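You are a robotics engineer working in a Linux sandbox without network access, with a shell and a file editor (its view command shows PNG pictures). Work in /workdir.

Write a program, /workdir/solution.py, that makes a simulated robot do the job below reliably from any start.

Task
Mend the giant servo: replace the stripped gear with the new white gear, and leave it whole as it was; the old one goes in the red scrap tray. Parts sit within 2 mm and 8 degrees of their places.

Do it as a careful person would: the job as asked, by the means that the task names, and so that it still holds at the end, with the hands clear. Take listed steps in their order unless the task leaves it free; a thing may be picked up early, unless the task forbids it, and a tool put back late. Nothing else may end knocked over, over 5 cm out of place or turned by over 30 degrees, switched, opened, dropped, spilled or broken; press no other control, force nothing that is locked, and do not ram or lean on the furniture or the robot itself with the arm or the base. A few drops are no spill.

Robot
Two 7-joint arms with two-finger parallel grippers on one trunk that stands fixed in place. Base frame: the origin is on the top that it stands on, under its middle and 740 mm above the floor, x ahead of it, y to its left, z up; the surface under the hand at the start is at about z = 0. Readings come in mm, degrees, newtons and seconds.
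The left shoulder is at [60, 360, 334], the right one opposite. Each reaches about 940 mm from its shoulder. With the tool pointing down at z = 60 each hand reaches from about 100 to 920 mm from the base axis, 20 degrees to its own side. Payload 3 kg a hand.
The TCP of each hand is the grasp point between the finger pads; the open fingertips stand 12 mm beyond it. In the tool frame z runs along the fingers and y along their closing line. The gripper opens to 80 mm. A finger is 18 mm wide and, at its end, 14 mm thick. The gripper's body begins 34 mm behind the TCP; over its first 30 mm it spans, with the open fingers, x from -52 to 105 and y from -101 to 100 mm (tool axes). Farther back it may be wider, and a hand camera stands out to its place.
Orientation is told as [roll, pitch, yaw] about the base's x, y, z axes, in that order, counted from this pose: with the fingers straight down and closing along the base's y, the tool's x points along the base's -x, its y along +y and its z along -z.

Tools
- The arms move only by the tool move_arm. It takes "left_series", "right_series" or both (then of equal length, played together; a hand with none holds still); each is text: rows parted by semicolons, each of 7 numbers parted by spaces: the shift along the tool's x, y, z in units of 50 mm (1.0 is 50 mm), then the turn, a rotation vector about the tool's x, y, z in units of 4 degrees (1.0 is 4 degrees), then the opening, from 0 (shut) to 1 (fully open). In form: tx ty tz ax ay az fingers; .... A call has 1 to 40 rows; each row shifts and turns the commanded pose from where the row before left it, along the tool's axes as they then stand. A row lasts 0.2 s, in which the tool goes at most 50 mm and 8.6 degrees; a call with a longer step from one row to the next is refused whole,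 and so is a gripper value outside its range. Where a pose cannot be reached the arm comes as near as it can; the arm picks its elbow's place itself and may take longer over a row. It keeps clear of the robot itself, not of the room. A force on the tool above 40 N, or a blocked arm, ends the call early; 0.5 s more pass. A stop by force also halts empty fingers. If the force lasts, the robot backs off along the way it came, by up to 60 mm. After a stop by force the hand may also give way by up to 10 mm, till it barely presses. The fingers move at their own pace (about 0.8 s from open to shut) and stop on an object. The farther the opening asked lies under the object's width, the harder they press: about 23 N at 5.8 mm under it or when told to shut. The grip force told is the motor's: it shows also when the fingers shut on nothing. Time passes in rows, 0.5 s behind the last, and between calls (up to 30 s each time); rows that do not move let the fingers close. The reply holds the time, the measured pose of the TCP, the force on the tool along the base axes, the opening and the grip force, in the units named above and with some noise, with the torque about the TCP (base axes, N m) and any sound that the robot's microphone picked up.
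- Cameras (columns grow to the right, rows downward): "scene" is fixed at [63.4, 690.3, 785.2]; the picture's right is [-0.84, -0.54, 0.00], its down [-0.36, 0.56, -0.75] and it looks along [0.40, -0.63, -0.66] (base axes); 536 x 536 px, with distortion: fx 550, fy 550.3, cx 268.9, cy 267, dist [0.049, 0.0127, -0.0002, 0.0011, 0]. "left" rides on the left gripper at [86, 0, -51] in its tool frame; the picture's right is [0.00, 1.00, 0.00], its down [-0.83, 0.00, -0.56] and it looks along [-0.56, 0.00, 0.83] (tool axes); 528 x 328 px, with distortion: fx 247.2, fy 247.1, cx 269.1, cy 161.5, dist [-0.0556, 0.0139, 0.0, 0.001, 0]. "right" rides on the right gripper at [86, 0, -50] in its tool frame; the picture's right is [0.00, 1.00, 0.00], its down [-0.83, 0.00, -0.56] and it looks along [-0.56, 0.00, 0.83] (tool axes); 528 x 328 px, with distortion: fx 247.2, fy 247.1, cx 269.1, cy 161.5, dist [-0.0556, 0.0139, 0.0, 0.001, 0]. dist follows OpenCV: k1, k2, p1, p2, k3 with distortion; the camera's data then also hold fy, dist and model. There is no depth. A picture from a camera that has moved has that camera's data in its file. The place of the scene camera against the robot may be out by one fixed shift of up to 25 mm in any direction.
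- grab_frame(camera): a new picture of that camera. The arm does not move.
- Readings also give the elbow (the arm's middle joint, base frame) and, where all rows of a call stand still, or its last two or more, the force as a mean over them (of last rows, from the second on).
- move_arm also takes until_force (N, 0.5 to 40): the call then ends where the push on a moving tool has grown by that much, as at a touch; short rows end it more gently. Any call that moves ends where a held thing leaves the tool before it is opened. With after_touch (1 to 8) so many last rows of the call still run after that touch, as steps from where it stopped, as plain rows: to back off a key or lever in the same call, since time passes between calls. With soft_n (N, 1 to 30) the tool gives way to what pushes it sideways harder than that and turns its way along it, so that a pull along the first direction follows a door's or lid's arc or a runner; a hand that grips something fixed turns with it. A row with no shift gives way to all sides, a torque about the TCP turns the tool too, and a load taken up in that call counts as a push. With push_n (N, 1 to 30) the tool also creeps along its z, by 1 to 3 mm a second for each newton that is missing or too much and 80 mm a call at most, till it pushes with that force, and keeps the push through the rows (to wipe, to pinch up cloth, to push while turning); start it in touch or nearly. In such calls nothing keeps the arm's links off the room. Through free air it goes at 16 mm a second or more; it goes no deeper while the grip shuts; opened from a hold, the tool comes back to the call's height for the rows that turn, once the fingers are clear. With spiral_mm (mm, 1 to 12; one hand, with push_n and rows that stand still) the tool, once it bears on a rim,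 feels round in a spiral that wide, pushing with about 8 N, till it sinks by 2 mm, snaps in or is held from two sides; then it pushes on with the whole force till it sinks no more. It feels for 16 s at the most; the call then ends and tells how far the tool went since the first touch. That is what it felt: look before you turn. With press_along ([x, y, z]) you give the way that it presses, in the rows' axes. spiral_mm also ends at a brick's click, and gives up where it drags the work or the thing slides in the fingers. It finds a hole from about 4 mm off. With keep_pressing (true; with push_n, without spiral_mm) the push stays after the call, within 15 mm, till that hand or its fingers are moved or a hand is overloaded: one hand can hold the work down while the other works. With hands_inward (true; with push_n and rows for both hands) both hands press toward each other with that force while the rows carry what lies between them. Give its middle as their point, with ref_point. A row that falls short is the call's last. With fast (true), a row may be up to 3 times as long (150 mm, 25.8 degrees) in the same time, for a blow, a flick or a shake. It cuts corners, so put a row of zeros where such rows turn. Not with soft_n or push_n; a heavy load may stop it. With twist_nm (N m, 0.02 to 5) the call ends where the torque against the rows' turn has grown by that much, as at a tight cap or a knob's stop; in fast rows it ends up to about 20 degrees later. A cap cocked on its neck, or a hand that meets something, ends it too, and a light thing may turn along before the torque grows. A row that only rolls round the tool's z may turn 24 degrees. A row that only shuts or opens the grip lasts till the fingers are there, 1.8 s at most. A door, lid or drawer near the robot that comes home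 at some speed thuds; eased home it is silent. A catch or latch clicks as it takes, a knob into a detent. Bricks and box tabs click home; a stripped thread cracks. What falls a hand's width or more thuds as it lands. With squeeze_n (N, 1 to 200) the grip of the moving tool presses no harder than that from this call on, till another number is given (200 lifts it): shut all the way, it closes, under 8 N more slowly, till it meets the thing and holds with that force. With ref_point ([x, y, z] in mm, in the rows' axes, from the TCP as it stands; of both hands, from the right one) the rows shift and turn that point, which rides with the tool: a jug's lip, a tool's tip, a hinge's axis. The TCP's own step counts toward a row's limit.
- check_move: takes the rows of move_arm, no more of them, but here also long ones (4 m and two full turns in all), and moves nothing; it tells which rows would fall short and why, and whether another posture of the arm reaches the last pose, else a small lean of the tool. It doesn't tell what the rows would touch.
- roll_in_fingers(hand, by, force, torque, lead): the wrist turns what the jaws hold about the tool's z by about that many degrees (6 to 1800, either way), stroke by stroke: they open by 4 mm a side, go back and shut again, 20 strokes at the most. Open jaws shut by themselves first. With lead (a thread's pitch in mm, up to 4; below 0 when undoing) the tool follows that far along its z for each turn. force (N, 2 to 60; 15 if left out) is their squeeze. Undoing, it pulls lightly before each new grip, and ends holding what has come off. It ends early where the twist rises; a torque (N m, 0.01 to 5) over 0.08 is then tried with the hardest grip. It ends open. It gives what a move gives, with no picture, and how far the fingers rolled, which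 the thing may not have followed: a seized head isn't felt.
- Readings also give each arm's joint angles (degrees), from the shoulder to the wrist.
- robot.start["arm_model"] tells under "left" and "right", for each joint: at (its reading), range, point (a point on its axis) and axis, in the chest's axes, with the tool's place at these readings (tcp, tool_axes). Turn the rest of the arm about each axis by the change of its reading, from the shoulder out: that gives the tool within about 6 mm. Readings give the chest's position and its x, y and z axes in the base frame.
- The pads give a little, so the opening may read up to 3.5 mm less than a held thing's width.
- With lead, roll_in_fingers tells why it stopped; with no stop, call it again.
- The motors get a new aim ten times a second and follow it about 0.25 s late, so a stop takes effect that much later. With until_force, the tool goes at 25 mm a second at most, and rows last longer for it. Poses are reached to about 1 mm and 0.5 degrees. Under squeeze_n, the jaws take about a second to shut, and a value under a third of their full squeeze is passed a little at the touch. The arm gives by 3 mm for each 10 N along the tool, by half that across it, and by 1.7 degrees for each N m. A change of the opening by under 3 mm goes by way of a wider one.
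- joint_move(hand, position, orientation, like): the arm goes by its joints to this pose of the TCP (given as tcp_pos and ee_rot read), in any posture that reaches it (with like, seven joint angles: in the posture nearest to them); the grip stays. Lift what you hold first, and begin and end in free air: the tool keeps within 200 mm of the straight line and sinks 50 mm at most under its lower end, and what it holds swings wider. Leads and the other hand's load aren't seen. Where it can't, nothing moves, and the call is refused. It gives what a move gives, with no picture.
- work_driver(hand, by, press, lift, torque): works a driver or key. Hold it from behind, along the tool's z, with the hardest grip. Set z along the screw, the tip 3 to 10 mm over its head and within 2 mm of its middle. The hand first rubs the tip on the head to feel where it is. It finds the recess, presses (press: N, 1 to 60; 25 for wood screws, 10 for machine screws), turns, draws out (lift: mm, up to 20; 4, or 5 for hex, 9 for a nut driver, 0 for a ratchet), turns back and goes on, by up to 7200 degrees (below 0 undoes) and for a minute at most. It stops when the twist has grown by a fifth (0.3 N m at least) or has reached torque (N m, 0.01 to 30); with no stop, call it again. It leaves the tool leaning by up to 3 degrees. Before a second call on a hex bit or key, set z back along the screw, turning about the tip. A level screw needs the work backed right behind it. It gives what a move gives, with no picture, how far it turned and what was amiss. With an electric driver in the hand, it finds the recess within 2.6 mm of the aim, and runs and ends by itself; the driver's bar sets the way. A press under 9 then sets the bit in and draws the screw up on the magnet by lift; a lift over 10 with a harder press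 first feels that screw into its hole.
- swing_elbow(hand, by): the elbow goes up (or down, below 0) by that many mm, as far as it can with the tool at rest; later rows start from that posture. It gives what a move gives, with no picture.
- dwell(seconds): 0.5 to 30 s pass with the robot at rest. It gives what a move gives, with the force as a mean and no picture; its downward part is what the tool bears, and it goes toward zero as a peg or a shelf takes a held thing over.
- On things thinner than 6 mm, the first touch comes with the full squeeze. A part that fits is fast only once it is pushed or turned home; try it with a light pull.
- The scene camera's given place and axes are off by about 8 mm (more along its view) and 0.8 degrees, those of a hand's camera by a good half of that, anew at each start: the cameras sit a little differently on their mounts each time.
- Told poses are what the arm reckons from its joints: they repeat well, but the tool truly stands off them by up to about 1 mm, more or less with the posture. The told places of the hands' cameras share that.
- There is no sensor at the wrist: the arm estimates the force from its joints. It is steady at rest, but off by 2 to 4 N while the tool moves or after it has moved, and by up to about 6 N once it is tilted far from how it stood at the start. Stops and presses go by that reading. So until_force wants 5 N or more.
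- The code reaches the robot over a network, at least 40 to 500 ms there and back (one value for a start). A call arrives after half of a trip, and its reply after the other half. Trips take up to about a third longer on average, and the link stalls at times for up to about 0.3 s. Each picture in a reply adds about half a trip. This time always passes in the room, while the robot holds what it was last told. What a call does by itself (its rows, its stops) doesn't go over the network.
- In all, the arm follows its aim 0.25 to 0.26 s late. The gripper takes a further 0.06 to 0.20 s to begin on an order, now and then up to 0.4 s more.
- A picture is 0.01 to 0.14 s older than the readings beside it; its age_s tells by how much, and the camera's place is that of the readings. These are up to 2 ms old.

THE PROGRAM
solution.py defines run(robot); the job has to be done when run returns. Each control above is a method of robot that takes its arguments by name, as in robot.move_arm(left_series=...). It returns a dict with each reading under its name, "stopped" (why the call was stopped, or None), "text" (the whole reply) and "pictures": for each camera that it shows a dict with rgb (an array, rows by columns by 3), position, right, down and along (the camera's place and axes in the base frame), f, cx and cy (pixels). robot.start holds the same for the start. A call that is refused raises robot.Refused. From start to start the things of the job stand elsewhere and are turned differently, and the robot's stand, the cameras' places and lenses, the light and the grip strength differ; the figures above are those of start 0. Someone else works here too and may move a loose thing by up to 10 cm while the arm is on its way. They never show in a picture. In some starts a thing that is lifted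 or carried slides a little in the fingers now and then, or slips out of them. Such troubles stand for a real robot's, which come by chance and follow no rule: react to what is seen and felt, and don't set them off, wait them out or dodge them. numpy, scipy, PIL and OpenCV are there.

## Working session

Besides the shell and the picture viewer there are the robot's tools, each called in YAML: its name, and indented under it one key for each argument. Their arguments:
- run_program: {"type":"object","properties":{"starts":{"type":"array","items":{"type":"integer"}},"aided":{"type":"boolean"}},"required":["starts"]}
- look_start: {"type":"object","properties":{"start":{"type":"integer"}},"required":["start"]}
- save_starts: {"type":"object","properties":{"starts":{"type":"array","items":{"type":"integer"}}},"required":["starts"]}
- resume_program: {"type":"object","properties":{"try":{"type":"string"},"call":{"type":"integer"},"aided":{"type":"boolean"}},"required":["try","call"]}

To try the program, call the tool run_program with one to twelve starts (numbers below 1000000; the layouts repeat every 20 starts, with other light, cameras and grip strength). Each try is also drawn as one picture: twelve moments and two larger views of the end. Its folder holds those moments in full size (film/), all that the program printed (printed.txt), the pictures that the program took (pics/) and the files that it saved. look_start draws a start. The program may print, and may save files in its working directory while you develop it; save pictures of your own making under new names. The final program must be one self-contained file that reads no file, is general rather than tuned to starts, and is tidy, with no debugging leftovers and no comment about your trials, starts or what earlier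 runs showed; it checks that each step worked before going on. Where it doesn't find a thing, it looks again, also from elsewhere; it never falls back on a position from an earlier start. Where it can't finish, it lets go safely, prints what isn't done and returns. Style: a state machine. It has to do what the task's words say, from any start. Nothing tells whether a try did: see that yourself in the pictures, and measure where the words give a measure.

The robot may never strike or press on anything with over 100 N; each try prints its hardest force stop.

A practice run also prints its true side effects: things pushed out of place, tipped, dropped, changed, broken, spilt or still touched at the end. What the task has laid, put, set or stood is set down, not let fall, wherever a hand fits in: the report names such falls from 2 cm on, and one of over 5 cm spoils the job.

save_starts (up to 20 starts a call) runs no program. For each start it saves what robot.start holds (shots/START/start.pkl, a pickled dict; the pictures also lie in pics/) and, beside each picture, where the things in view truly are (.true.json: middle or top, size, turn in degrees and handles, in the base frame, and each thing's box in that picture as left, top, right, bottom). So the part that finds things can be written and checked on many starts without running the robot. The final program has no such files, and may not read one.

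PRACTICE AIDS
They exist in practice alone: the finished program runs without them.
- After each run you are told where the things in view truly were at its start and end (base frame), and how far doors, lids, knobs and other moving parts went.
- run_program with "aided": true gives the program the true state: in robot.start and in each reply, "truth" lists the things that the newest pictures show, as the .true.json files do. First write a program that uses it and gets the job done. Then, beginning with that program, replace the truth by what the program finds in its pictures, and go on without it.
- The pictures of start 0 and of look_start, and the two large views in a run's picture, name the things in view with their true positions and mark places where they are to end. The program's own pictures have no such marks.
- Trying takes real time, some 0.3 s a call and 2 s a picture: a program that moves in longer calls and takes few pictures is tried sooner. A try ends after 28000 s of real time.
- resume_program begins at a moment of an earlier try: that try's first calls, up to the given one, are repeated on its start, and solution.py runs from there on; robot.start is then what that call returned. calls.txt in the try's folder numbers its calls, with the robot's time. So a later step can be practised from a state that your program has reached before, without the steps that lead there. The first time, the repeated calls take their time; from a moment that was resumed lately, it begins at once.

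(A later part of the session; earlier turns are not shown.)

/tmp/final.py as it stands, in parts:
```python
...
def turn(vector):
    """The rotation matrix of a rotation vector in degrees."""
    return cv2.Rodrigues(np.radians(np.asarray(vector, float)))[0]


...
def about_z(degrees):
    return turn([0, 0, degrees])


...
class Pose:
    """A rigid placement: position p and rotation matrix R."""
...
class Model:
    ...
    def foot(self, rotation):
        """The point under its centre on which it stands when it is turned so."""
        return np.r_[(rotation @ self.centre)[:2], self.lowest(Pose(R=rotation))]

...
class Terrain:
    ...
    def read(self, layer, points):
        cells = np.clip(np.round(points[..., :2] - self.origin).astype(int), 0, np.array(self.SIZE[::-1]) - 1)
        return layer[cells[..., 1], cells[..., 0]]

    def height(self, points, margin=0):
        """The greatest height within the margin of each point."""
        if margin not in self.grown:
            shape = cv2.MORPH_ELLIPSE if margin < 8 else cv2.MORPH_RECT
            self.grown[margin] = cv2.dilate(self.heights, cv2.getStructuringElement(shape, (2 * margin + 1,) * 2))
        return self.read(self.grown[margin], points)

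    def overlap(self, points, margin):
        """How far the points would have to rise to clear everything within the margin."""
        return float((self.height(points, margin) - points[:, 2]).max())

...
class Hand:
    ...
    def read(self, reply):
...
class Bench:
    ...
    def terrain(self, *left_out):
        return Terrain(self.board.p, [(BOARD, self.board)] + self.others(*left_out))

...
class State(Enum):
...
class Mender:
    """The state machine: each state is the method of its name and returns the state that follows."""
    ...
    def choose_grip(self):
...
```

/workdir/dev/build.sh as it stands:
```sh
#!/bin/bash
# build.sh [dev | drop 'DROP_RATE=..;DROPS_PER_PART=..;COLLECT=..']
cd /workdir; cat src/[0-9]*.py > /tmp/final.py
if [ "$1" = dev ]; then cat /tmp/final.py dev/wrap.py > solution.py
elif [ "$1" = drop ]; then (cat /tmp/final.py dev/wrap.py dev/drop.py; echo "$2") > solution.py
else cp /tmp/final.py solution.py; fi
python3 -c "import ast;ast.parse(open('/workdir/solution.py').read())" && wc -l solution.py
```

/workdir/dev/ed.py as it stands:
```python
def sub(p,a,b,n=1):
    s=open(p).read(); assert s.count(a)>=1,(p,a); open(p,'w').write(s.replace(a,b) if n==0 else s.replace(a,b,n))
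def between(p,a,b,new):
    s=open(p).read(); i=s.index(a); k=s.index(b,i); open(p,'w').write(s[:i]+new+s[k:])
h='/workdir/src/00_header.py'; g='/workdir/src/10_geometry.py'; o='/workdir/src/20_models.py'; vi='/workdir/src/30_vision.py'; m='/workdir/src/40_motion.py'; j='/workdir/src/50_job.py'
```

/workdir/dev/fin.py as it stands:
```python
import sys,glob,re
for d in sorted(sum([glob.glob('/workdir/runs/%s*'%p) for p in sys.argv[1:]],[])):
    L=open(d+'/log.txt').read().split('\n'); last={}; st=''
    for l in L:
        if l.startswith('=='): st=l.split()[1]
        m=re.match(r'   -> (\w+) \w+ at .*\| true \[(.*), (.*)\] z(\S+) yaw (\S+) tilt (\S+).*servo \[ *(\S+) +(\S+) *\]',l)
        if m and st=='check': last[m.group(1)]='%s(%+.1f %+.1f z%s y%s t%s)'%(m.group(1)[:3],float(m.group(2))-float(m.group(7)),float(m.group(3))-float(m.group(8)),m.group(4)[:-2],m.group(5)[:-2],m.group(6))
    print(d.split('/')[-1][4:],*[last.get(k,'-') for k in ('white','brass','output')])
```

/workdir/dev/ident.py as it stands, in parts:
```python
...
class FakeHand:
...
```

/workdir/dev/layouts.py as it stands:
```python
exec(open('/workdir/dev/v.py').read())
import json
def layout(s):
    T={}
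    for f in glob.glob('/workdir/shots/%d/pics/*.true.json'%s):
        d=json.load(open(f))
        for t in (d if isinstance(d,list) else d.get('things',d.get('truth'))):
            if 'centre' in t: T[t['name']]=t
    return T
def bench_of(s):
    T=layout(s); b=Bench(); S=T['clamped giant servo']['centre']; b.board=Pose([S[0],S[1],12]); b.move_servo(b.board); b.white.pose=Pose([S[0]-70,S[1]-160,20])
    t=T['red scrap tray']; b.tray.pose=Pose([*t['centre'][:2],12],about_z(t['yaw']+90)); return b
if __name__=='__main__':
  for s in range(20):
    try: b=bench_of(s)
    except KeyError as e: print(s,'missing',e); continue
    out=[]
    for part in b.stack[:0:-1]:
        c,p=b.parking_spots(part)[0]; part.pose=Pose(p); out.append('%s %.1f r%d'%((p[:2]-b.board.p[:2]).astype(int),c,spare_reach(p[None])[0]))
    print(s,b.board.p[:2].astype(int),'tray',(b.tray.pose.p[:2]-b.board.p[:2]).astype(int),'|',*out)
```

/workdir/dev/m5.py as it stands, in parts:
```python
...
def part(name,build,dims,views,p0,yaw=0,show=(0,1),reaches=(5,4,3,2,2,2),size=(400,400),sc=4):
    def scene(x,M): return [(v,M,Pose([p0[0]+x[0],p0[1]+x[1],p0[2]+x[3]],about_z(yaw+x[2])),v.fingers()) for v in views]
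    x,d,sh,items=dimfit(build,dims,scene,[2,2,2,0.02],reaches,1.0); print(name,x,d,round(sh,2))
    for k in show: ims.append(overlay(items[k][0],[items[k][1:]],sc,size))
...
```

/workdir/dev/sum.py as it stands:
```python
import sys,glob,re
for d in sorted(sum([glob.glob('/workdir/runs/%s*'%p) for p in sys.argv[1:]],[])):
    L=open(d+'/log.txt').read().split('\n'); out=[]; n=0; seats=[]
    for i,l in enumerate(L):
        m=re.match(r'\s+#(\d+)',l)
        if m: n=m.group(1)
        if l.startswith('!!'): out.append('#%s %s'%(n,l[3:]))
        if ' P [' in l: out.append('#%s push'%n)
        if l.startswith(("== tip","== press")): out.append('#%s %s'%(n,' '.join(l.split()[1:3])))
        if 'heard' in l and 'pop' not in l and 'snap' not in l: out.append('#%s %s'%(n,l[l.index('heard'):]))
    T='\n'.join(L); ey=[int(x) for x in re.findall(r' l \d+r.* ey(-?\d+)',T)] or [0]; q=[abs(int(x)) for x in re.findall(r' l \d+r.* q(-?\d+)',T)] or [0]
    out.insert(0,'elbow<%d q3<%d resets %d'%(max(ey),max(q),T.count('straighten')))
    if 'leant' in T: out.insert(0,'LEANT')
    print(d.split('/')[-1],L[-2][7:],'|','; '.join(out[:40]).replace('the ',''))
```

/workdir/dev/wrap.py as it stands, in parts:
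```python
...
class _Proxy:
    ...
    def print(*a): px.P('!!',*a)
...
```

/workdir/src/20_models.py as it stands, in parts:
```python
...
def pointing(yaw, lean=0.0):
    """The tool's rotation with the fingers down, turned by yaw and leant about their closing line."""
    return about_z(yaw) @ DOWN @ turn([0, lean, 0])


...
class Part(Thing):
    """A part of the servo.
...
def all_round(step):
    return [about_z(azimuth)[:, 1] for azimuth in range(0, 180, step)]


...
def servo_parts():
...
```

```bash
cd /workdir && cat > dev/room.py <<'E'
# Monte Carlo: share of landings for which a grip fits
__name__='x'
import sys; ARGS=sys.argv[1:]; sys.argv=['x','999']
exec(open('/workdir/dev/ident.py').read()); exec(open('/workdir/dev/layouts.py').read())
from collections import Counter
rng=np.random.default_rng(1); ok=Counter(); n=Counter(); fails=[]; t0=time.time()
LAY=[0,1,3,4,5,6,7,10,11,13,14,15,16,17,19]
for trial in range(int(ARGS[0])):
    b=bench_of(LAY[trial%15]); k=int(rng.choice([0,1,2,3,4,5])); part=b.parts[k]
    keep={0:0,1:0,2:1,3:2,4:3,5:4}[k]
    for p in b.stack[keep:]: p.pose=None
    b.stack=b.stack[:keep]; ter=b.terrain(part)
    rest=part.rests[rng.integers(len(part.rests))]
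    while True:
        R=about_z(rng.uniform(0,360))@turn(rest); xy=b.board([rng.normal(0,45),rng.choice([-1,-1,1])*abs(rng.normal(90,70)),0])
        if rng.random()<1: xy[2]=ter.height(xy[None])[0]
        if xy[2]>30: continue
        part.pose=Pose(xy-part.model.foot(R),R); pts=part.pose(part.model.corners)
        if ter.overlap(pts,0)<0.3: break
    M=Mender.__new__(Mender); M.bench=b; M.part=part; M.hand=FakeHand(); M.hand.pose=Pose(b.board([0,0,250]),pointing(-90)); M.hand.opening=80; M.hold=None; M.destination=State.PARK; M.effort=0
    key=('gear' if part.is_round else part.name,'up' if max(rest)==0 else 'over' if max(rest)==180 else 'side'); n[key]+=1
    try: M.choose_grip(); ok[key]+=1
    except Setback: fails.append((key,np.round(xy-b.board.p).astype(int).tolist()))
print({k:'%d/%d'%(ok[k],n[k]) for k in sorted(n)},sum(ok.values()),'%.0fs'%(time.time()-t0))
if len(ARGS)>1:
    for key in sorted(n): print(key,*[f[1] for f in fails if f[0]==key][:14])
E
timeout 560 python3 dev/room.py 400 v
```

```text
{('gear', 'over'): '93/96', ('gear', 'side'): '47/89', ('gear', 'up'): '83/87', ('gear cover', 'over'): '20/22', ('gear cover', 'side'): '25/26', ('gear cover', 'up'): '13/16', ('servo arm', 'over'): '14/18', ('servo arm', 'side'): '23/35', ('servo arm', 'up'): '9/11'} 327 78s
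('gear', 'over') [-38, 49, 14] [-83, 65, 0] [-34, -86, 0]
('gear', 'side') [15, 153, 0] [-12, -91, 4] [-11, -106, 4] [65, -113, 0] [54, 5, 14] [42, -53, 14] [30, -100, 4] [-95, -38, 0] [40, -167, 4] [-1, -173, 4] [-24, -118, 0] [-53, 105, 0] [21, 78, 0] [-16, 88, 0]
('gear', 'up') [-24, -127, 0] [-43, 76, 0] [-60, 94, 0] [-74, 59, 0]
('gear cover', 'over') [-31, -220, 4] [-69, 91, 0]
('gear cover', 'side') [-60, 140, 0]
('gear cover', 'up') [39, -148, 4] [-50, 108, 0] [27, -144, 4]
('servo arm', 'over') [54, -8, 14] [38, 38, 14] [-38, -46, 14] [4, -165, 4]
('servo arm', 'side') [39, -56, 14] [-51, 132, 0] [47, 43, 14] [51, -41, 14] [-26, -187, 0] [-18, 89, 0] [-54, 69, 0] [42, -188, 0] [-37, 129, 0] [-65, 95, 0] [37, -133, 4] [-49, 37, 14]
('servo arm', 'up') [-96, 92, 0] [81, -92, 4]
```

```bash
cd /workdir && python3 - <<'E'
exec(open('/workdir/dev/ed.py').read())
between(o,'def all_round(step):','def servo_parts():','''def all_round(step, slopes=(0,)):
    return [about_z(azimuth) @ turn([slope, 0, 0])[:, 1] for azimuth in range(0, 180, step) for slope in slopes]


def gear(name, model, seat, entry, floor, width, side_tilt, wheel_middle):
    return Part(name, model, seat, entry, floor, ways=[(range(-180, 180, 15), width)], is_round=True,
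                balance=side_tilt / 2, rests=[(0, side_tilt, 0), (0, 180, 0)],
                axles=[(all_round(6), wheel_middle, 29), (all_round(9, (-27, -18, -9, 9, 18, 27)), wheel_middle, 29)])


''')
E
timeout 560 python3 dev/room.py 400 v | head -4
```

```text
{('gear', 'over'): '93/96', ('gear', 'side'): '64/89', ('gear', 'up'): '83/87', ('gear cover', 'over'): '20/22', ('gear cover', 'side'): '25/26', ('gear cover', 'up'): '13/16', ('servo arm', 'over'): '14/18', ('servo arm', 'side'): '23/35', ('servo arm', 'up'): '9/11'} 344 91s
('gear', 'over') [-38, 49, 14] [-83, 65, 0] [-34, -86, 0]
('gear', 'side') [-12, -91, 4] [-11, -106, 4] [30, -100, 4] [40, -167, 4] [-1, -173, 4] [21, 78, 0] [-16, 88, 0] [-60, 95, 0] [1, -84, 0] [46, -95, 0] [-34, -86, 0] [75, -22, 0] [-93, 49, 0] [-11, -87, 0]
('gear', 'up') [-24, -127, 0] [-43, 76, 0] [-60, 94, 0] [-74, 59, 0]
```

```bash
cd /workdir && dev/build.sh drop 'DROP_RATE=0.45;LIFT_RATE=0.12;DROPS=3;WEIGHT={"servo arm":0} if _seed>=50 else {}'
```

```text
1670 solution.py
```

run_program:
  starts: [55,56,57,59,60]
  aided: true

```text
start 55: the program ran to its end; ended at 742 s after 381 calls; force stops 0; side effects: none; picture: runs/032_start55/film.png
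truly, at the start (base frame, mm): white gear middle [237.0, -70.0, 27.0], turned -90.0 degrees; gear cover middle [307.0, 90.0, 89.0], turned -90.0 degrees; red servo arm middle [307.0, 106.0, 117.0], turned -90.0 degrees; red scrap tray top [231.0, -160.0, 16.0], turned 178.0 degrees; servo leaflet middle [589.0, 90.0, 133.0], turned -90.0 degrees; clamped giant servo middle [307.0, 90.0, 66.0], turned -90.0 degrees
truly, at the end (base frame, mm): gear cover middle [307.0, 91.0, 89.0], turned -89.0 degrees; red servo arm middle [307.0, 107.0, 117.0], turned -89.0 degrees; stripped gear middle [233.0, -175.0, 23.0], turned 90.0 degrees; red scrap tray top [231.0, -160.0, 16.0], turned 178.0 degrees; clamped giant servo middle [307.0, 91.0, 66.0], turned -90.0 degrees; servo project board middle [307.0, 90.0, 14.0], turned -90.0 degrees; servo leaflet middle [589.0, 90.0, 133.0], turned -90.0 degrees; red scrap tray middle [231.0, -160.0, 23.0], turned 178.0 degrees; white signal plug middle [337.0, -692.0, 5.0], turned -90.0 degrees

start 56: the program ran to its end; ended at 398 s after 269 calls; force stops 0; side effects: none; picture: runs/032_start56/film.png
truly, at the start (base frame, mm): white gear middle [287.0, -120.0, 27.0], turned -90.0 degrees; gear cover middle [357.0, 40.0, 89.0], turned -90.0 degrees; red servo arm middle [357.0, 56.0, 117.0], turned -90.0 degrees; red scrap tray top [244.0, -204.0, 16.0], turned -162.0 degrees; servo leaflet middle [642.0, 58.0, 133.0], turned -92.0 degrees; clamped giant servo middle [357.0, 40.0, 66.0], turned -90.0 degrees; servo project board middle [357.0, 40.0, 14.0], turned -90.0 degrees; red scrap tray middle [244.0, -204.0, 23.0], turned -162.0 degrees
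truly, at the end (base frame, mm): gear cover middle [357.0, 40.0, 89.0], turned -90.0 degrees; red servo arm middle [357.0, 56.0, 117.0], turned -90.0 degrees; stripped gear middle [244.0, -204.0, 23.0], turned -108.0 degrees; red scrap tray top [244.0, -204.0, 16.0], turned -162.0 degrees; clamped giant servo middle [357.0, 40.0, 66.0], turned -90.0 degrees; servo project board middle [357.0, 40.0, 14.0], turned -90.0 degrees; servo leaflet middle [642.0, 58.0, 133.0], turned -92.0 degrees; red scrap tray middle [244.0, -204.0, 23.0], turned -162.0 degrees; white signal plug middle [387.0, -742.0, 5.0], turned -90.0 degrees

start 57: the program ran to its end; ended at 656 s after 228 calls; force stops 0; side effects: none; picture: runs/032_start57/film.png
truly, at the start (base frame, mm): white gear middle [287.0, -20.0, 27.0], turned -90.0 degrees; gear cover middle [357.0, 140.0, 89.0], turned -90.0 degrees; red servo arm middle [357.0, 156.0, 117.0], turned -90.0 degrees; red scrap tray top [260.0, -114.0, 16.0], turned 41.0 degrees; servo leaflet middle [639.0, 140.0, 133.0], turned -90.0 degrees; clamped giant servo middle [357.0, 140.0, 66.0], turned -90.0 degrees; servo project board middle [357.0, 140.0, 14.0], turned -90.0 degrees; red scrap tray middle [260.0, -114.0, 23.0], turned 41.0 degrees
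truly, at the end (base frame, mm): black gear middle [357.0, 134.0, 80.0], turned -91.0 degrees; white gear middle [287.0, -20.0, 27.0], turned -90.0 degrees; brass gear middle [357.0, 134.0, 93.0], turned -91.0 degrees; output gear middle [357.0, 156.0, 106.0], turned -89.0 degrees; gear cover middle [366.0, 185.0, 100.0], turned -69.0 degrees; red servo arm middle [377.0, -40.0, 19.0], turned -90.0 degrees; red scrap tray top [260.0, -114.0, 16.0], turned 41.0 degrees; clamped giant servo middle [357.0, 140.0, 66.0], turned -90.0 degrees; servo project board middle [357.0, 140.0, 14.0], turned -90.0 degrees; servo leaflet middle [639.0, 140.0, 133.0], turned -90.0 degrees; red scrap tray middle [260.0, -114.0, 23.0], turned 41.0 degrees; white signal plug middle [387.0, -642.0, 5.0], turned -90.0 degrees

start 59: the program ran to its end; ended at 2431 s after 1092 calls; force stops 0; side effects: none; picture: runs/032_start59/film.png
truly, at the start (base frame, mm): white gear middle [287.0, 30.0, 27.0], turned -90.0 degrees; gear cover middle [357.0, 190.0, 89.0], turned -90.0 degrees; red servo arm middle [357.0, 206.0, 117.0], turned -90.0 degrees; red scrap tray top [386.0, 42.0, 16.0], turned -36.0 degrees; red scrap tray middle [386.0, 42.0, 23.0], turned -36.0 degrees; servo leaflet middle [644.0, 188.0, 133.0], turned -91.0 degrees; clamped giant servo middle [357.0, 190.0, 66.0], turned -90.0 degrees; servo project board middle [357.0, 190.0, 14.0], turned -90.0 degrees
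truly, at the end (base frame, mm): gear cover middle [357.0, 190.0, 89.0], turned -89.0 degrees; red servo arm middle [357.0, 206.0, 117.0], turned -89.0 degrees; stripped gear middle [387.0, 43.0, 23.0], turned -90.0 degrees; red scrap tray top [386.0, 42.0, 16.0], turned -36.0 degrees; clamped giant servo middle [357.0, 190.0, 66.0], turned -90.0 degrees; servo project board middle [357.0, 190.0, 14.0], turned -90.0 degrees; red scrap tray middle [386.0, 42.0, 23.0], turned -36.0 degrees; servo leaflet middle [644.0, 188.0, 133.0], turned -91.0 degrees; white signal plug middle [387.0, -592.0, 5.0], turned -90.0 degrees

start 60: the program ran to its end; ended at 417 s after 275 calls; force stops 0; side effects: none; picture: runs/032_start60/film.png
truly, at the start (base frame, mm): white gear middle [287.0, 30.0, 27.0], turned -90.0 degrees; gear cover middle [357.0, 190.0, 89.0], turned -90.0 degrees; red servo arm middle [357.0, 206.0, 117.0], turned -90.0 degrees; red scrap tray top [377.0, 25.0, 16.0], turned 62.0 degrees; servo leaflet middle [638.0, 114.0, 133.0], turned -90.0 degrees; red scrap tray middle [377.0, 25.0, 23.0], turned 62.0 degrees; clamped giant servo middle [357.0, 190.0, 66.0], turned -90.0 degrees; servo project board middle [357.0, 190.0, 14.0], turned -90.0 degrees
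truly, at the end (base frame, mm): gear cover middle [356.0, 191.0, 89.0], turned -90.0 degrees; red servo arm middle [356.0, 206.0, 117.0], turned -90.0 degrees; stripped gear middle [377.0, 25.0, 23.0], turned -68.0 degrees; red scrap tray top [377.0, 24.0, 16.0], turned 62.0 degrees; clamped giant servo middle [356.0, 191.0, 66.0], turned -90.0 degrees; servo project board middle [357.0, 190.0, 14.0], turned -90.0 degrees; red scrap tray middle [377.0, 24.0, 23.0], turned 62.0 degrees; servo leaflet middle [638.0, 114.0, 133.0], turned -90.0 degrees; white signal plug middle [387.0, -592.0, 5.0], turned -90.0 degrees
```

```bash
cd /workdir && cp keep/solution_031.py solution.py; python3 dev/sum.py 032; python3 dev/fin.py 032
```

```text
032_start55 t741 | elbow<412 q3<31 resets 0; #37 DROP gear cover row 2 carry; #38 PARK: gear cover has left fingers; #51 LANDED [   8 -163   19] tilt 180 seen 179; #61 tip gear; #78 LIES [  42 -307   20] tilt 90 seen 88; #86 GRASP: fingers met something above gear cover; #99 LIES [  42 -307   20] tilt 90 seen 88; #113 tip gear; #130 LIES [  42 -312   19] tilt 0 seen 0; #170 DROP brass gear row 1 carry; #171 PARK: brass gear has left fingers; #181 LANDED [ -16 -124    8] tilt 0 seen 0; #208 DROP stripped gear row 1 carry; #209 SCRAP: stripped gear has left fingers; #222 LANDED [ 3  4 82] tilt 99 seen 98; #243 CHECK: stripped gear does not lie where it was put; #256 LIES [ -72 -265   11] tilt 180 seen 177; #332 gear cover stops 5.5 mm above its seat; #356 servo arm has shifted in fingers; #381 servo is mended
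032_start56 t398 | elbow<417 q3<48 resets 2; #50 DROP output gear row 1 carry; #51 PARK: output gear has left fingers; #64 LANDED [ -1  -6 103] tilt 0 seen 0; #106 DROP stripped gear row 2 carry; #107 SCRAP: stripped gear has left fingers; #120 LANDED [-135  -31    7] tilt 0 seen 0; #172 DROP brass gear row 1 lift; #173 LIFT: brass gear has left fingers; #186 LANDED [-100 -100    8] tilt 0 seen 0; #269 servo is mended
032_start57 t656 | elbow<444 q3<41 resets 4; #36 DROP gear cover row 1 carry; #37 PARK: gear cover has left fingers; #77 LANDED [ 9 45 88] tilt 60 seen 0; #77 SEARCH: gear cover is nowhere to be seen; #94 LIES [ 9 45 88] tilt 60 seen 60; #94 APPROACH: there is no room to grip gear cover; #146 LIES [ 9 45 88] tilt 60 seen 61; #146 APPROACH: there is no room to grip gear cover; #186 LIES [ 9 45 88] tilt 60 seen 60; #186 APPROACH: there is no room to grip gear cover; #225 LIES [ 9 45 88] tilt 60 seen 60; #227 APPROACH: there is no room to grip gear cover; #228 not done: stripped gear is not in scrap tray; #228 not done: white gear is not in its place; #228 not done: gear cover is not in its place; #228 not done: servo arm is not in its place
032_start59 t2431 | elbow<518 q3<137 resets 10; #33 DROP gear cover row 7 lift; #34 LIFT: gear cover has left fingers; #47 LANDED [-1 -1 81] tilt 4 seen 5; #73 DROP output gear row 1 carry; #74 PARK: output gear has left fingers; #229 LANDED [  2 -66  17] tilt 77 seen 0; #229 SEARCH: output gear is nowhere to be seen; #381 LIES [  2 -66  17] tilt 77 seen 0; #381 SEARCH: output gear is nowhere to be seen; #508 LIES [  2 -66  17] tilt 77 seen 0; #508 SEARCH: output gear is nowhere to be seen; #674 LIES [  2 -66  17] tilt 77 seen 0; #674 SEARCH: output gear is nowhere to be seen; #696 LIES [  2 -66  17] tilt 77 seen 151; #696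 APPROACH: there is no room to grip output gear; #747 LIES [  2 -66  17] tilt 77 seen 110; #757 LIES [  2 -66  17] tilt 77 seen 99; #847 LIES [  2 -66  17] tilt 77 seen 112; #857 tip output; #889 LIES [  24 -334   10] tilt 121 seen 121; #899 tip output; #916 LIES [ -79 -334   13] tilt 0 seen 0; #941 DROP brass gear row 4 lift; #942 LIFT: brass gear has left fingers; #955 LANDED [ 0 -6 81] tilt 0 seen 0; #1092 servo is mended
032_start60 t417 | elbow<466 q3<51 resets 1; #35 DROP gear cover row 7 lift; #36 LIFT: gear cover has left fingers; #49 LANDED [-1  1 78] tilt 0 seen 0; #103 DROP stripped gear row 3 carry; #104 SCRAP: stripped gear has left fingers; #125 LANDED [  8 -87   7] tilt 0 seen 0; #161 DROP white gear row 1 carry; #162 SEAT: white gear has left fingers; #175 LANDED [ -62 -141   11] tilt 18 seen 18; #275 servo is mended
start55 whi(+1.4 +14.5 z80 y1 t0) bra(+1.9 -6.5 z85 y99 t0) out(+1.6 +14.4 z93 y-2 t0)
start56 whi(-0.6 +15.9 z80 y-1 t0) bra(-0.6 -6.1 z85 y3 t0) out(-0.6 +14.7 z93 y65 t0)
start57 - - -
start59 whi(+0.2 +15.5 z80 y1 t0) bra(+0.4 -5.7 z85 y195 t0) out(+0.2 +15.3 z93 y110 t0)
start60 whi(-0.6 +16.4 z80 y38 t0) bra(+0.5 -4.8 z85 y1 t0) out(+0.6 +16.1 z93 y-1 t0)
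```

```bash
cd /workdir && ls && ls src keep dev && wc -l src/*.py && cat dev/build.sh
```

```text
dev
keep
pics
runs
shots
solution.py
src
start0
dev:
a1.py
a2.py
build.sh
calib.py
dimfit.py
drop.py
e1.py
e2.py
e3.py
e4.py
e5.py
e6.py
e7.py
e8.py
e9.py
ed.py
elbow.py
fin.py
fk.py
ident.py
landed.py
layouts.py
lg.sh
lib.py
m1.py
m10.py
m2.py
m3.py
m4.py
m5.py
m6.py
m7.py
m8.py
m9.py
mont.py
room.py
show.py
sum.py
survey.py
survey2.py
v.py
wrap.py

keep:
solution_031.py
src_023
src_027
src_029
src_031

src:
00_header.py
10_geometry.py
20_models.py
30_vision.py
40_motion.py
50_job.py
   19 src/00_header.py
  203 src/10_geometry.py
  237 src/20_models.py
  227 src/30_vision.py
  199 src/40_motion.py
  692 src/50_job.py
 1577 total
#!/bin/bash
# build.sh [dev | drop 'DROP_RATE=..;DROPS_PER_PART=..;COLLECT=..']
cd /workdir; cat src/[0-9]*.py > /tmp/final.py
if [ "$1" = dev ]; then cat /tmp/final.py dev/wrap.py > solution.py
elif [ "$1" = drop ]; then (cat /tmp/final.py dev/wrap.py dev/drop.py; echo "$2") > solution.py
else cp /tmp/final.py solution.py; fi
python3 -c "import ast;ast.parse(open('/workdir/solution.py').read())" && wc -l solution.py
```

```bash
cd /workdir && cp -r src keep/src_032 && cat src/00_header.py src/10_geometry.py src/20_models.py
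```

```text
"""Mend the giant servo: take it apart, swap the stripped gear for the white one and close it again.

The left hand does the work and measures everything with its own camera, by laying models of the things on
the edges in its pictures. Lengths are in mm and angles in degrees, in the robot's base frame.
"""
import math
from collections import defaultdict
from contextlib import suppress
from enum import Enum, auto
from functools import cached_property
from itertools import islice, product
from operator import itemgetter
from typing import NamedTuple

import cv2
import numpy as np
from scipy.spatial.transform import Rotation


# ---------------------------------------------------------------- geometry

DOWN = np.diag([-1.0, 1.0, -1.0])


def turn(vector):
    """The rotation matrix of a rotation vector in degrees."""
    return cv2.Rodrigues(np.radians(np.asarray(vector, float)))[0]


def turn_vector(matrix):
    return Rotation.from_matrix(matrix).as_rotvec(degrees=True)


def about_z(degrees):
    return turn([0, 0, degrees])


def wrap(degrees, period=360.0):
    return (degrees + period / 2) % period - period / 2


def norm(vector):
    return float(np.linalg.norm(vector))


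class Pose:
    """A rigid placement: position p and rotation matrix R."""

    def __init__(self, p=(0, 0, 0), R=None):
        self.p = np.array(p, float)
        self.R = np.eye(3) if R is None else np.array(R, float)

    def __call__(self, points):
        return np.asarray(points, float) @ self.R.T + self.p

    def __mul__(self, other):
        return Pose(self(other.p), self.R @ other.R)

    def inv(self):
        return Pose(-self.R.T @ self.p, self.R.T)

    def raised(self, height):
        return Pose(self.p + [0, 0, height], self.R)

    def at_height(self, z):
        return Pose([self.p[0], self.p[1], z], self.R)

    def nudged(self, change, pivot=None):
        """Shifted by change[:3] and turned by the rotation vector change[3:] about the pivot (its own origin)."""
        pivot = self.p if pivot is None else pivot
        rotation = turn(change[3:])
        return Pose(pivot + rotation @ (self.p - pivot) + change[:3], rotation @ self.R)

    def levelled(self):
        """Set quite upright if it is nearly so."""
        return Pose(self.p, about_z(self.yaw)) if self.tilt < 3 else self

    @property
    def yaw(self):
        return math.degrees(math.atan2(-self.R[0, 1], self.R[1, 1]))

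    @property
    def tilt(self):
        return math.degrees(math.acos(np.clip(self.R[2, 2], -1, 1)))


class Solid:
    """A convex body between two counter-clockwise outlines, with points sampled along its edges.

    `edges` names those worth looking for in a picture: b(ottom), t(op), s(ides), o(utline of a round side).
    `trust` is their weight in a fit. A body that is not `opaque` only lends its edges.
    """

    def __init__(self, low, z0, high, z1, edges="", spacing=2.0, trust=1.0, opaque=True):
        low, high = np.c_[low, np.full(len(low), z0)], np.c_[high, np.full(len(high), z1)]
        self.corners = np.vstack([low, high])
        self.spacing, self.trust, self.opaque = spacing, trust, opaque
        ahead = np.roll(np.arange(len(low)), -1)
        sides = np.cross(low[ahead] - low, high - low)
        sides /= np.linalg.norm(sides, axis=1, keepdims=True)
        up = np.array([0.0, 0.0, 1.0])
        self.normals = np.vstack([sides, up, -up])
        self.offsets = np.einsum("ij,ij->i", self.normals, np.vstack([low, high[0], low[0]]))
        self.centre = self.corners.mean(0)
        self.radius = np.linalg.norm(self.corners - self.centre, axis=1).max()
        self.samples = []
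        for i, j in enumerate(ahead):
            if "b" in edges:
                self.sample_edge(low[i], low[j], sides[i], -up, False)
            if "t" in edges:
                self.sample_edge(high[i], high[j], sides[i], up, False)
            if "s" in edges or "o" in edges:
                self.sample_edge(low[j], high[j], sides[i], sides[j], "o" in edges)

    def sample_edge(self, a, b, face, other_face, outline_only):
        count = max(1, round(norm(b - a) / self.spacing))
        for share in (np.arange(count) + 0.5) / count:
            self.samples.append([*(a + share * (b - a)), *((b - a) / norm(b - a)), *face, *other_face,
                                 outline_only, self.trust])

    def hides(self, eye, points, margin):
        """Which of the points lie behind this body, grown by `margin`, as seen from `eye`."""
        rays = points - eye
        length = np.linalg.norm(rays, axis=1)
        rays = rays / length[:, None]
        to_centre = self.centre - eye
        hidden = to_centre @ to_centre - (rays @ to_centre) ** 2 < (self.radius + abs(margin)) ** 2
        near = np.flatnonzero(hidden)
        if len(near):
            slope = rays[near] @ self.normals.T
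            slope[np.abs(slope) < 1e-9] = 1e-9
            reach = (self.offsets + margin - self.normals @ eye) / slope
            enter = np.where(slope < 0, reach, 0).max(1)
            leave = np.where(slope > 0, reach, np.inf).min(1)
            hidden[near] = (enter < leave) & (enter < length[near])
        return hidden

    def gap(self, points):
        """A lower bound of each point's distance from the body, negative inside."""
        return (points @ self.normals.T - self.offsets).max(1)


def rectangle(x0, x1, y0, y1):
    return np.array([(x0, y0), (x1, y0), (x1, y1), (x0, y1)], float)


def octagon(x, y, cut):
    half = np.array([(x, cut - y), (x, y - cut), (x - cut, y), (cut - x, y)], float)
    return np.vstack([half, -half])


def prism(outline, z0, z1, edges="", **options):
    return Solid(outline, z0, outline, z1, edges, **options)


def box(x0, x1, y0, y1, z0, z1, edges="", **options):
    return prism(rectangle(x0, x1, y0, y1), z0, z1, edges, **options)


def circle(r, at=(0, 0)):
    count = 32 if r > 10 else 20 if r > 4 else 12 if r > 1 else 4
    angles = np.arange(count) * 2 * np.pi / count
    return np.c_[np.cos(angles), np.sin(angles)] * r / math.cos(math.pi / count) + at


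def cylinder(r, z0, z1, edges="", at=(0, 0), **options):
    return prism(circle(r, at), z0, z1, edges, **options)


def mark(outline, z, facing=1, trust=4.0):
    """A line, such as the mouth of a hole, on a face that looks up (1) or down (-1)."""
    line = prism(outline, z - 0.02, z, "t", trust=trust, opaque=False)
    for sample in line.samples:
        sample[6:12] = [0, 0, facing] * 2
    return line


class Model:
    """The shape of a thing in its own frame; `colour` is that of its first `coloured` bodies."""

    def __init__(self, *solids, colour=None, coloured=None):
        samples = np.array([s for solid in solids for s in solid.samples], float).reshape(-1, 14)
        self.points, self.tangents, self.faces, self.other_faces = np.split(samples[:, :12], 4, axis=1)
        self.outline_only, self.trust = samples[:, 12] > 0, samples[:, 13]
        self.solids = [solid for solid in solids if solid.opaque]
        self.corners = np.vstack([solid.corners for solid in self.solids])
        self.height = self.corners[:, 2].max()
        self.centre = (self.corners.min(0) + self.corners.max(0)) / 2
        self.radius = np.linalg.norm(self.corners - self.centre, axis=1).max()
        self.colour = colour
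        scatter = np.random.default_rng(0).uniform(self.corners.min(0), self.corners.max(0), (6000, 3))
        depth = np.min([solid.gap(scatter) for solid in self.solids[:coloured]], axis=0)
        self.inside = scatter[depth < -0.8][:60]

    def hides(self, eye, points, margin):
        hidden = np.zeros(len(points), bool)
        for solid in self.solids:
            hidden |= solid.hides(eye, points, margin)
        return hidden

    def edges_seen_from(self, eye):
        rays = eye - self.points
        grazing = 0.35 * np.linalg.norm(rays, axis=1) * np.all(self.faces == self.other_faces, axis=1)  # for marks
        front = np.einsum("ij,ij->i", rays, self.faces) > grazing
        other = np.einsum("ij,ij->i", rays, self.other_faces) > grazing
        index = np.flatnonzero(np.where(self.outline_only, front != other, front | other))
        return index[~self.hides(eye, self.points[index], -0.15)]

    def gap(self, points):
        return np.min([solid.gap(points) for solid in self.solids], axis=0)

    def lowest(self, pose):
        return pose(self.corners)[:, 2].min()

    def foot(self, rotation):
        """The point under its centre on which it stands when it is turned so."""
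        return np.r_[(rotation @ self.centre)[:2], self.lowest(Pose(R=rotation))]

    def highest(self, pose):
        return pose(self.corners)[:, 2].max()


# ---------------------------------------------------------------- the things and the hand

# Colours as ranges of redness, yellowness and brightness, each measured against the picture's grey.
RED = ((0.18, 1.0), (-0.08, 0.11), (0.0, 9.0))
BLUE = ((-0.2, -0.025), (-0.25, -0.03), (0.0, 9.0))
BLACK = ((-0.05, 0.05), (-0.05, 0.05), (0.0, 0.55))
STEEL = ((-0.035, 0.035), (-0.035, 0.04), (0.12, 9.0))
WHITE = ((-0.04, 0.04), (-0.03, 0.05), (0.22, 9.0))
BRASS = ((-0.02, 0.36), (0.15, 0.5), (0.0, 9.0))
TAN = ((0.015, 0.11), (0.045, 0.15), (0.0, 9.0))

BOARD_TOP = 12.0
TALL_SHAFT, SHORT_SHAFT = 15.6, -5.55
TALL_TIP, SHORT_TIP = 107.0, 92.0
TRAY_FLOOR = 4.0
POST_HEIGHT = 8.0


def gear_shape(colour, wheel, *steps):
    """A wheel that carries narrower steps, each given as (radius, top)."""
    feet = [wheel] + [top for _, top in steps]
    upper = [cylinder(r, foot, top, "to") for (r, top), foot in zip(steps, feet)]
    lower_rim = cylinder(14.9, 0.6, 1.6, "b", trust=0.3, opaque=False)
    marks = [mark(circle(2.13), feet[-1], trust=8), mark(circle(2.13), 0, -1), mark(circle(14.9), 0.3, -1, 0.7)]
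    return Model(cylinder(14.9, 0.6, wheel, "to"), lower_rim, cylinder(13.5, 0, 0.6), *upper, *marks, colour=colour)


def arm_shape():
    half = np.array([(9, 0), (4.3, 30.6), (2.6, 32.05), (-2.6, 32.05), (-4.3, 30.6)])
    holes = [mark(circle(0.9, (0, y)), z, facing, 8) for y in (-28, -22, -16, 16, 22, 28)
             for z, facing in ((14, 1), (10, -1))]
    socket = mark(circle(4.2), 0, -1, 2)
    return Model(prism(np.vstack([half, -half]), 10, 14, "bt"), cylinder(8.5, 0, 10, "bo"), socket, *holes, colour=RED)


def clamp_and_case():
    plate = box(-53.85, 53.85, -59, 59, 11, 14.45, "t", spacing=4)
    jaws = [box(x, x + 14.3, -29.4, 29.4, 14.45, 34.15, "t", spacing=4) for x in (-36, 21.7)]
    screws = [mark(circle(2.9, (x, y)), 53.85, trust=12) for x in (-9, 9) for y in (-43, 43)]
    return [plate, *jaws, box(-55, 55, -60, 60, 0, 11), box(-64, -36, -7, 7, 14.45, 33),
            box(-20, 20, -36.3, 36.3, 14.45, 58), box(-17.75, 17.75, -47.85, 47.85, 49, 51.9, "t"), *screws]


def gear_deck():
    return [box(-16.4, 16.4, -32.85, 32.85, 58, 61.85, "t"), cylinder(3.7, 62, 67.4, at=(0, -25.4)),
            cylinder(15, 62, 67, at=(0, SHORT_SHAFT)), cylinder(6.2, 67, 73, at=(0, SHORT_SHAFT)),
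            cylinder(2, 73, SHORT_TIP, at=(0, SHORT_SHAFT)), cylinder(4.85, 62, 68.2, "bt", (0, TALL_SHAFT)),
            cylinder(2, 68.2, TALL_TIP, at=(0, TALL_SHAFT))]


def tray_shape():
    outline = Solid(octagon(38, 48.5, 4), 0, octagon(39.7, 49.5, 4), 21.8, "bt", spacing=4, opaque=False)
    walls = [box(x, x + 2.4, -46, 46, 0, 21.6) for x in (-39.4, 37)]
    walls += [box(-36, 36, y, y + 2.4, 0, 21.6) for y in (-49.2, 46.8)]
    return Model(box(-37, 37, -47, 47, 0, TRAY_FLOOR), *walls, outline, colour=RED)


def board_shape():
    """The project board around the servo, its gear posts, the leaflet behind it and the walls of the corner."""
    posts = [(-70, -160), (-70, 150), (-70, 220), (-70, 290), (20, 280)]
    return Model(box(-165, 165, -440, 440, -BOARD_TOP, 0),
                 *[cylinder(8, 0, POST_HEIGHT, at=at) for at in posts], *[cylinder(2, 0, 15, at=at) for at in posts],
                 *[box(180 + 10 * k, 400, -340, 300, -BOARD_TOP, 8 + 20 * k) for k in range(14)],
                 box(385, 500, -700, 700, 0, 600), box(-500, 500, 610, 700, 0, 600))


SERVO = Model(*clamp_and_case(), *gear_deck(), colour=BLUE, coloured=3)
SHUT_SERVO = Model(*clamp_and_case(), box(-19.6, 19.6, -35.9, 35.9, 58, 95.7, "ts", spacing=4), colour=BLUE, coloured=3)
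ARM = arm_shape()
COVER = Model(box(-19.6, 19.6, -35.9, 35.9, 0.4, 37.7, "bts", spacing=2.5), mark(circle(6.6, (0, TALL_SHAFT)), 38),
              mark(rectangle(-16.8, 16.8, -33.1, 33.1), 0.3, -1, 1.0), colour=BLACK)
OUTPUT_GEAR = gear_shape(STEEL, 8.1, (5.85, 17), (4.1, 26.3))
BRASS_GEAR = gear_shape(BRASS, 6.7, (6.15, 17.25))
WHITE_GEAR = gear_shape(WHITE, 5.0, (6.15, 13.35))
STRIPPED_GEAR = gear_shape(TAN, 5.0, (6.15, 13.35))
TRAY = tray_shape()
BOARD = board_shape()
FINGER = Model(box(-9, 9, 0, 14.3, -7.5, 9.7), Solid(rectangle(-11, 11, 25, 41), -36, rectangle(-9, 9, 9.5, 16.5), -7.5))
FINGER_LENGTH = 12.0
GRIP_LEANS = (0, 10, -10, 20, -20, 30, -30, 38)
TIPPING_LEANS = (-35, -30, -20, -10, 0, 10, 20, 30, 38, 45)
TOPPLED = 40.0


def lattice(x0, x1, y0, y1, z, spacing):
    xs, ys = (np.linspace(a, b, math.ceil(abs(b - a) / spacing) + 1) for a, b in ((x0, x1), (y0, y1)))
    return np.array([(x, y, z) for x in xs for y in ys])


def pointing(yaw, lean=0.0):
    """The tool's rotation with the fingers down, turned by yaw and leant about their closing line."""
    return about_z(yaw) @ DOWN @ turn([0, lean, 0])


def tip_depth(rotation):
    """How far the lowest corner of the fingertips lies under the TCP."""
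    return 9 * abs(rotation[2, 0]) - FINGER_LENGTH * rotation[2, 2]


def finger_points(opening):
    """The underside of both fingers, in the tool's frame."""
    steps = [(0, 14, FINGER_LENGTH), (14, 17, 3), (17, 23, -8), (23, 30, -15), (30, 40, -23)]
    one = np.vstack([lattice(-9, 9, opening / 2 + a, opening / 2 + b, z, 3) for a, b, z in steps])
    return np.vstack([one, one * [1, -1, 1]])


def disc(r, z, spacing):
    points = lattice(-r, r, -r, r, z, spacing)
    return points[np.hypot(points[:, 0], points[:, 1]) < r + spacing / 2]


# In the tool's frame: the underside of the gripper's body, of the box and the camera at its sides and of the wrist,
# and that of all the places around the wrist which the end of the forearm may take.
BODY_POINTS = np.vstack([lattice(-23, 23, -101, 101, -34, 7), lattice(-33, 33, -104, 104, -45, 7),
                         lattice(-52, -30, -22, 22, -43, 7), lattice(33, 106, -26, 26, -60, 7),
                         lattice(68, 89, -26, 26, -44, 7), disc(90, -100, 20), disc(130, -150, 20)])
FOREARM_POINTS = np.vstack([disc(165, -152, 20), disc(200, -185, 20)])
WRIST = np.array([0, 0, -207])

# How far a pose (x, y, z and the turns about them) may be off before a look.
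SEATED = (0.15, 0.15, 0.15, 0.1, 0.1, 0.5)
SET_DOWN = (3.0, 3.0, 0.25, 0.1, 0.1, 5.0)
LYING = (3.0, 3.0, 0.8, 0.1, 0.1, 5.0)
ASKEW = (3.0, 3.0, 3.0, 5.0, 5.0, 6.0)
TUMBLED = (5.0, 5.0, 5.0, 15.0, 15.0, 15.0)
HELD = (0.5, 0.5, 0.5, 0.7, 0.7, 1.5)
PUSHED = (2.0, 2.0, 0.01, 0.01, 0.01, 1.0)


class Thing:
    """Something on the board, with the pose at which it was last seen; a round thing has no telling yaw."""

    def __init__(self, name, model, is_round=False):
        self.name, self.model, self.is_round = name, model, is_round
        self.lies_at(None, LYING)

    def lies_at(self, pose, doubt):
        self.pose, self.doubt, self.views = pose, doubt, []


class Grip(NamedTuple):
    """The tool's pose in a part's frame, the opening that it comes with and the width that it then holds."""

    pose: Pose
    opening: float
    width: float
    for_tipping: bool


class Part(Thing):
    """A part of the servo.

    `seat` is its place in the servo's frame and `entry` the height there at which it first meets its shaft.
    Gears lie loose on their shafts; the other parts snap home.
    Upright, it is gripped in one of the `ways`, each given as (azimuths, width), with the fingertips down to `floor`.
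    Tilted by less than `balance` it settles upright; `rests` are the other turns after which it lies still.
    There it is gripped at the ends of one of its `axles`, each (directions, height, length), and tipped back about it.
    """

    def __init__(self, name, model, seat, entry, floor, ways, balance, rests, axles, is_round=False):
        super().__init__(name, model, is_round)
        self.seat, self.entry = Pose(seat), entry
        self.floor, self.ways = floor, ways
        self.balance, self.rests, self.axles = balance, [(0, 0, 0), *rests], axles
        self.headroom = model.height - floor + 6
        low, high = model.corners.min(0), model.corners.max(0)
        self.outside = np.vstack([lattice(low[0], high[0], low[1], high[1], z, 10) for z in (0, model.height)])

    def attitudes(self, rest):
        """Rotations in which the part may lie on that face."""
        same_all_round = self.is_round and rest[1] % 180 == 0
        return [about_z(yaw) @ turn(rest) for yaw in range(0, 1 if same_all_round else 360, 12)]

    def nearest_rest(self, rotation):
        """By how many degrees the part, turned so, is off the nearest of its rests, and the tilt of that rest."""
        def folded(up):
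            return [math.hypot(*up[:2]), 0, up[2]] if self.is_round else [abs(up[0]), abs(up[1]), up[2]]

        cosine, tilt = max((np.dot(folded(rotation[2]), folded(turn(rest)[2])), max(rest)) for rest in self.rests)
        return math.degrees(math.acos(min(cosine, 1.0))), tilt

    def unrest(self, rotation):
        """A cost for setting the part down so: low where it settles upright, else by its rest and the fall to it."""
        tilt = Pose(R=rotation).tilt
        if tilt < self.balance:
            return tilt / 4
        off, rest = self.nearest_rest(rotation)
        return 10 + (rest or tilt) / 4 + 0.7 * off

    def grips(self):
        """Lists of grips, each of one width, in the order in which to try them."""
        if self.pose.tilt < TOPPLED:
            return [list(self.upright_grips(*way)) for way in self.ways]
        return [list(self.tipping_grips(*axle)) for axle in self.axles]

    def upright_grips(self, azimuths, width):
        opening = min(width + (13 if self.is_round else 17.5), 80)
        for azimuth, lean in product(azimuths, GRIP_LEANS):
            rotation = pointing(azimuth, lean)
            tool = Pose([*(-7 * rotation[:2, 2]), self.floor + tip_depth(rotation)], rotation)
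            yield Grip(tool, opening, width, False)

    def tipping_grips(self, directions, height, width):
        """Grips along the most level of the directions, unless the axle is steep or lies flat on the ground."""
        low, high = max(self.model.lowest(self.pose), BOARD_TOP), self.model.highest(self.pose)
        middle, lines = self.pose([0, 0, height]), np.asarray(directions) @ self.pose.R.T
        slopes = np.abs(lines[:, 2])
        usable = (slopes < min(slopes.min() + 0.08, 0.35)) & (middle[2] > low + 4.5)
        for line, side, lean in product(lines[usable], (0, 180), TIPPING_LEANS):
            rotation = pointing(side + math.degrees(math.atan2(-line[0], line[1])), lean)
            tool = Pose(middle - 6 * rotation[:, 2], rotation)
            tool = tool.at_height(max(tool.p[2], low + 1.2 + tip_depth(rotation), high - 20))
            yield Grip(self.pose.inv() * tool, min(width + 14, 80), width, True)


def all_round(step, slopes=(0,)):
    return [about_z(azimuth) @ turn([slope, 0, 0])[:, 1] for azimuth in range(0, 180, step) for slope in slopes]


def gear(name, model, seat, entry, floor, width, side_tilt, wheel_middle):
    return Part(name, model, seat, entry, floor, ways=[(range(-180, 180, 15), width)], is_round=True,
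                balance=side_tilt / 2, rests=[(0, side_tilt, 0), (0, 180, 0)],
                axles=[(all_round(6), wheel_middle, 29), (all_round(9, (-27, -18, -9, 9, 18, 27)), wheel_middle, 29)])


def servo_parts():
    across, along, upward = np.eye(3)
    return (gear("stripped gear", STRIPPED_GEAR, (0, TALL_SHAFT, 68.2), TALL_TIP, 6.2, 10.8, 137, 2.5),
            gear("white gear", WHITE_GEAR, (0, TALL_SHAFT, 68.2), TALL_TIP, 6.2, 10.8, 137, 2.5),
            gear("brass gear", BRASS_GEAR, (0, SHORT_SHAFT, 73.3), SHORT_TIP, 8.0, 10.8, 130, 4.0),
            gear("output gear", OUTPUT_GEAR, (0, TALL_SHAFT, 81.3), TALL_TIP, 9.4, 11.2, 121, 4.7),
            Part("gear cover", COVER, (0, 0, 57.8), TALL_TIP, 14.0, ways=[((-90, 90), 39.6), ((0, 180), 72)],
                 balance=34, rests=[(0, 90, 0), (0, 180, 0), (90, 0, 0)],
                 axles=[([along], 19, 72), ([across], 19, 39.6), ([upward], 19, 37.5)]),
            Part("servo arm", ARM, (0, TALL_SHAFT, 98.2), TALL_TIP, 2.0, ways=[((-90, 90), 17.4), ((0, 180), 63)],
                 balance=34, rests=[(0, 90, 0), (7, 90, 7), (-7, 90, -7), (0, 180, 0)],
                 axles=[([along], 12, 63), ([upward], 7, 14), (all_round(30), -1.5, 17.4)]))
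```

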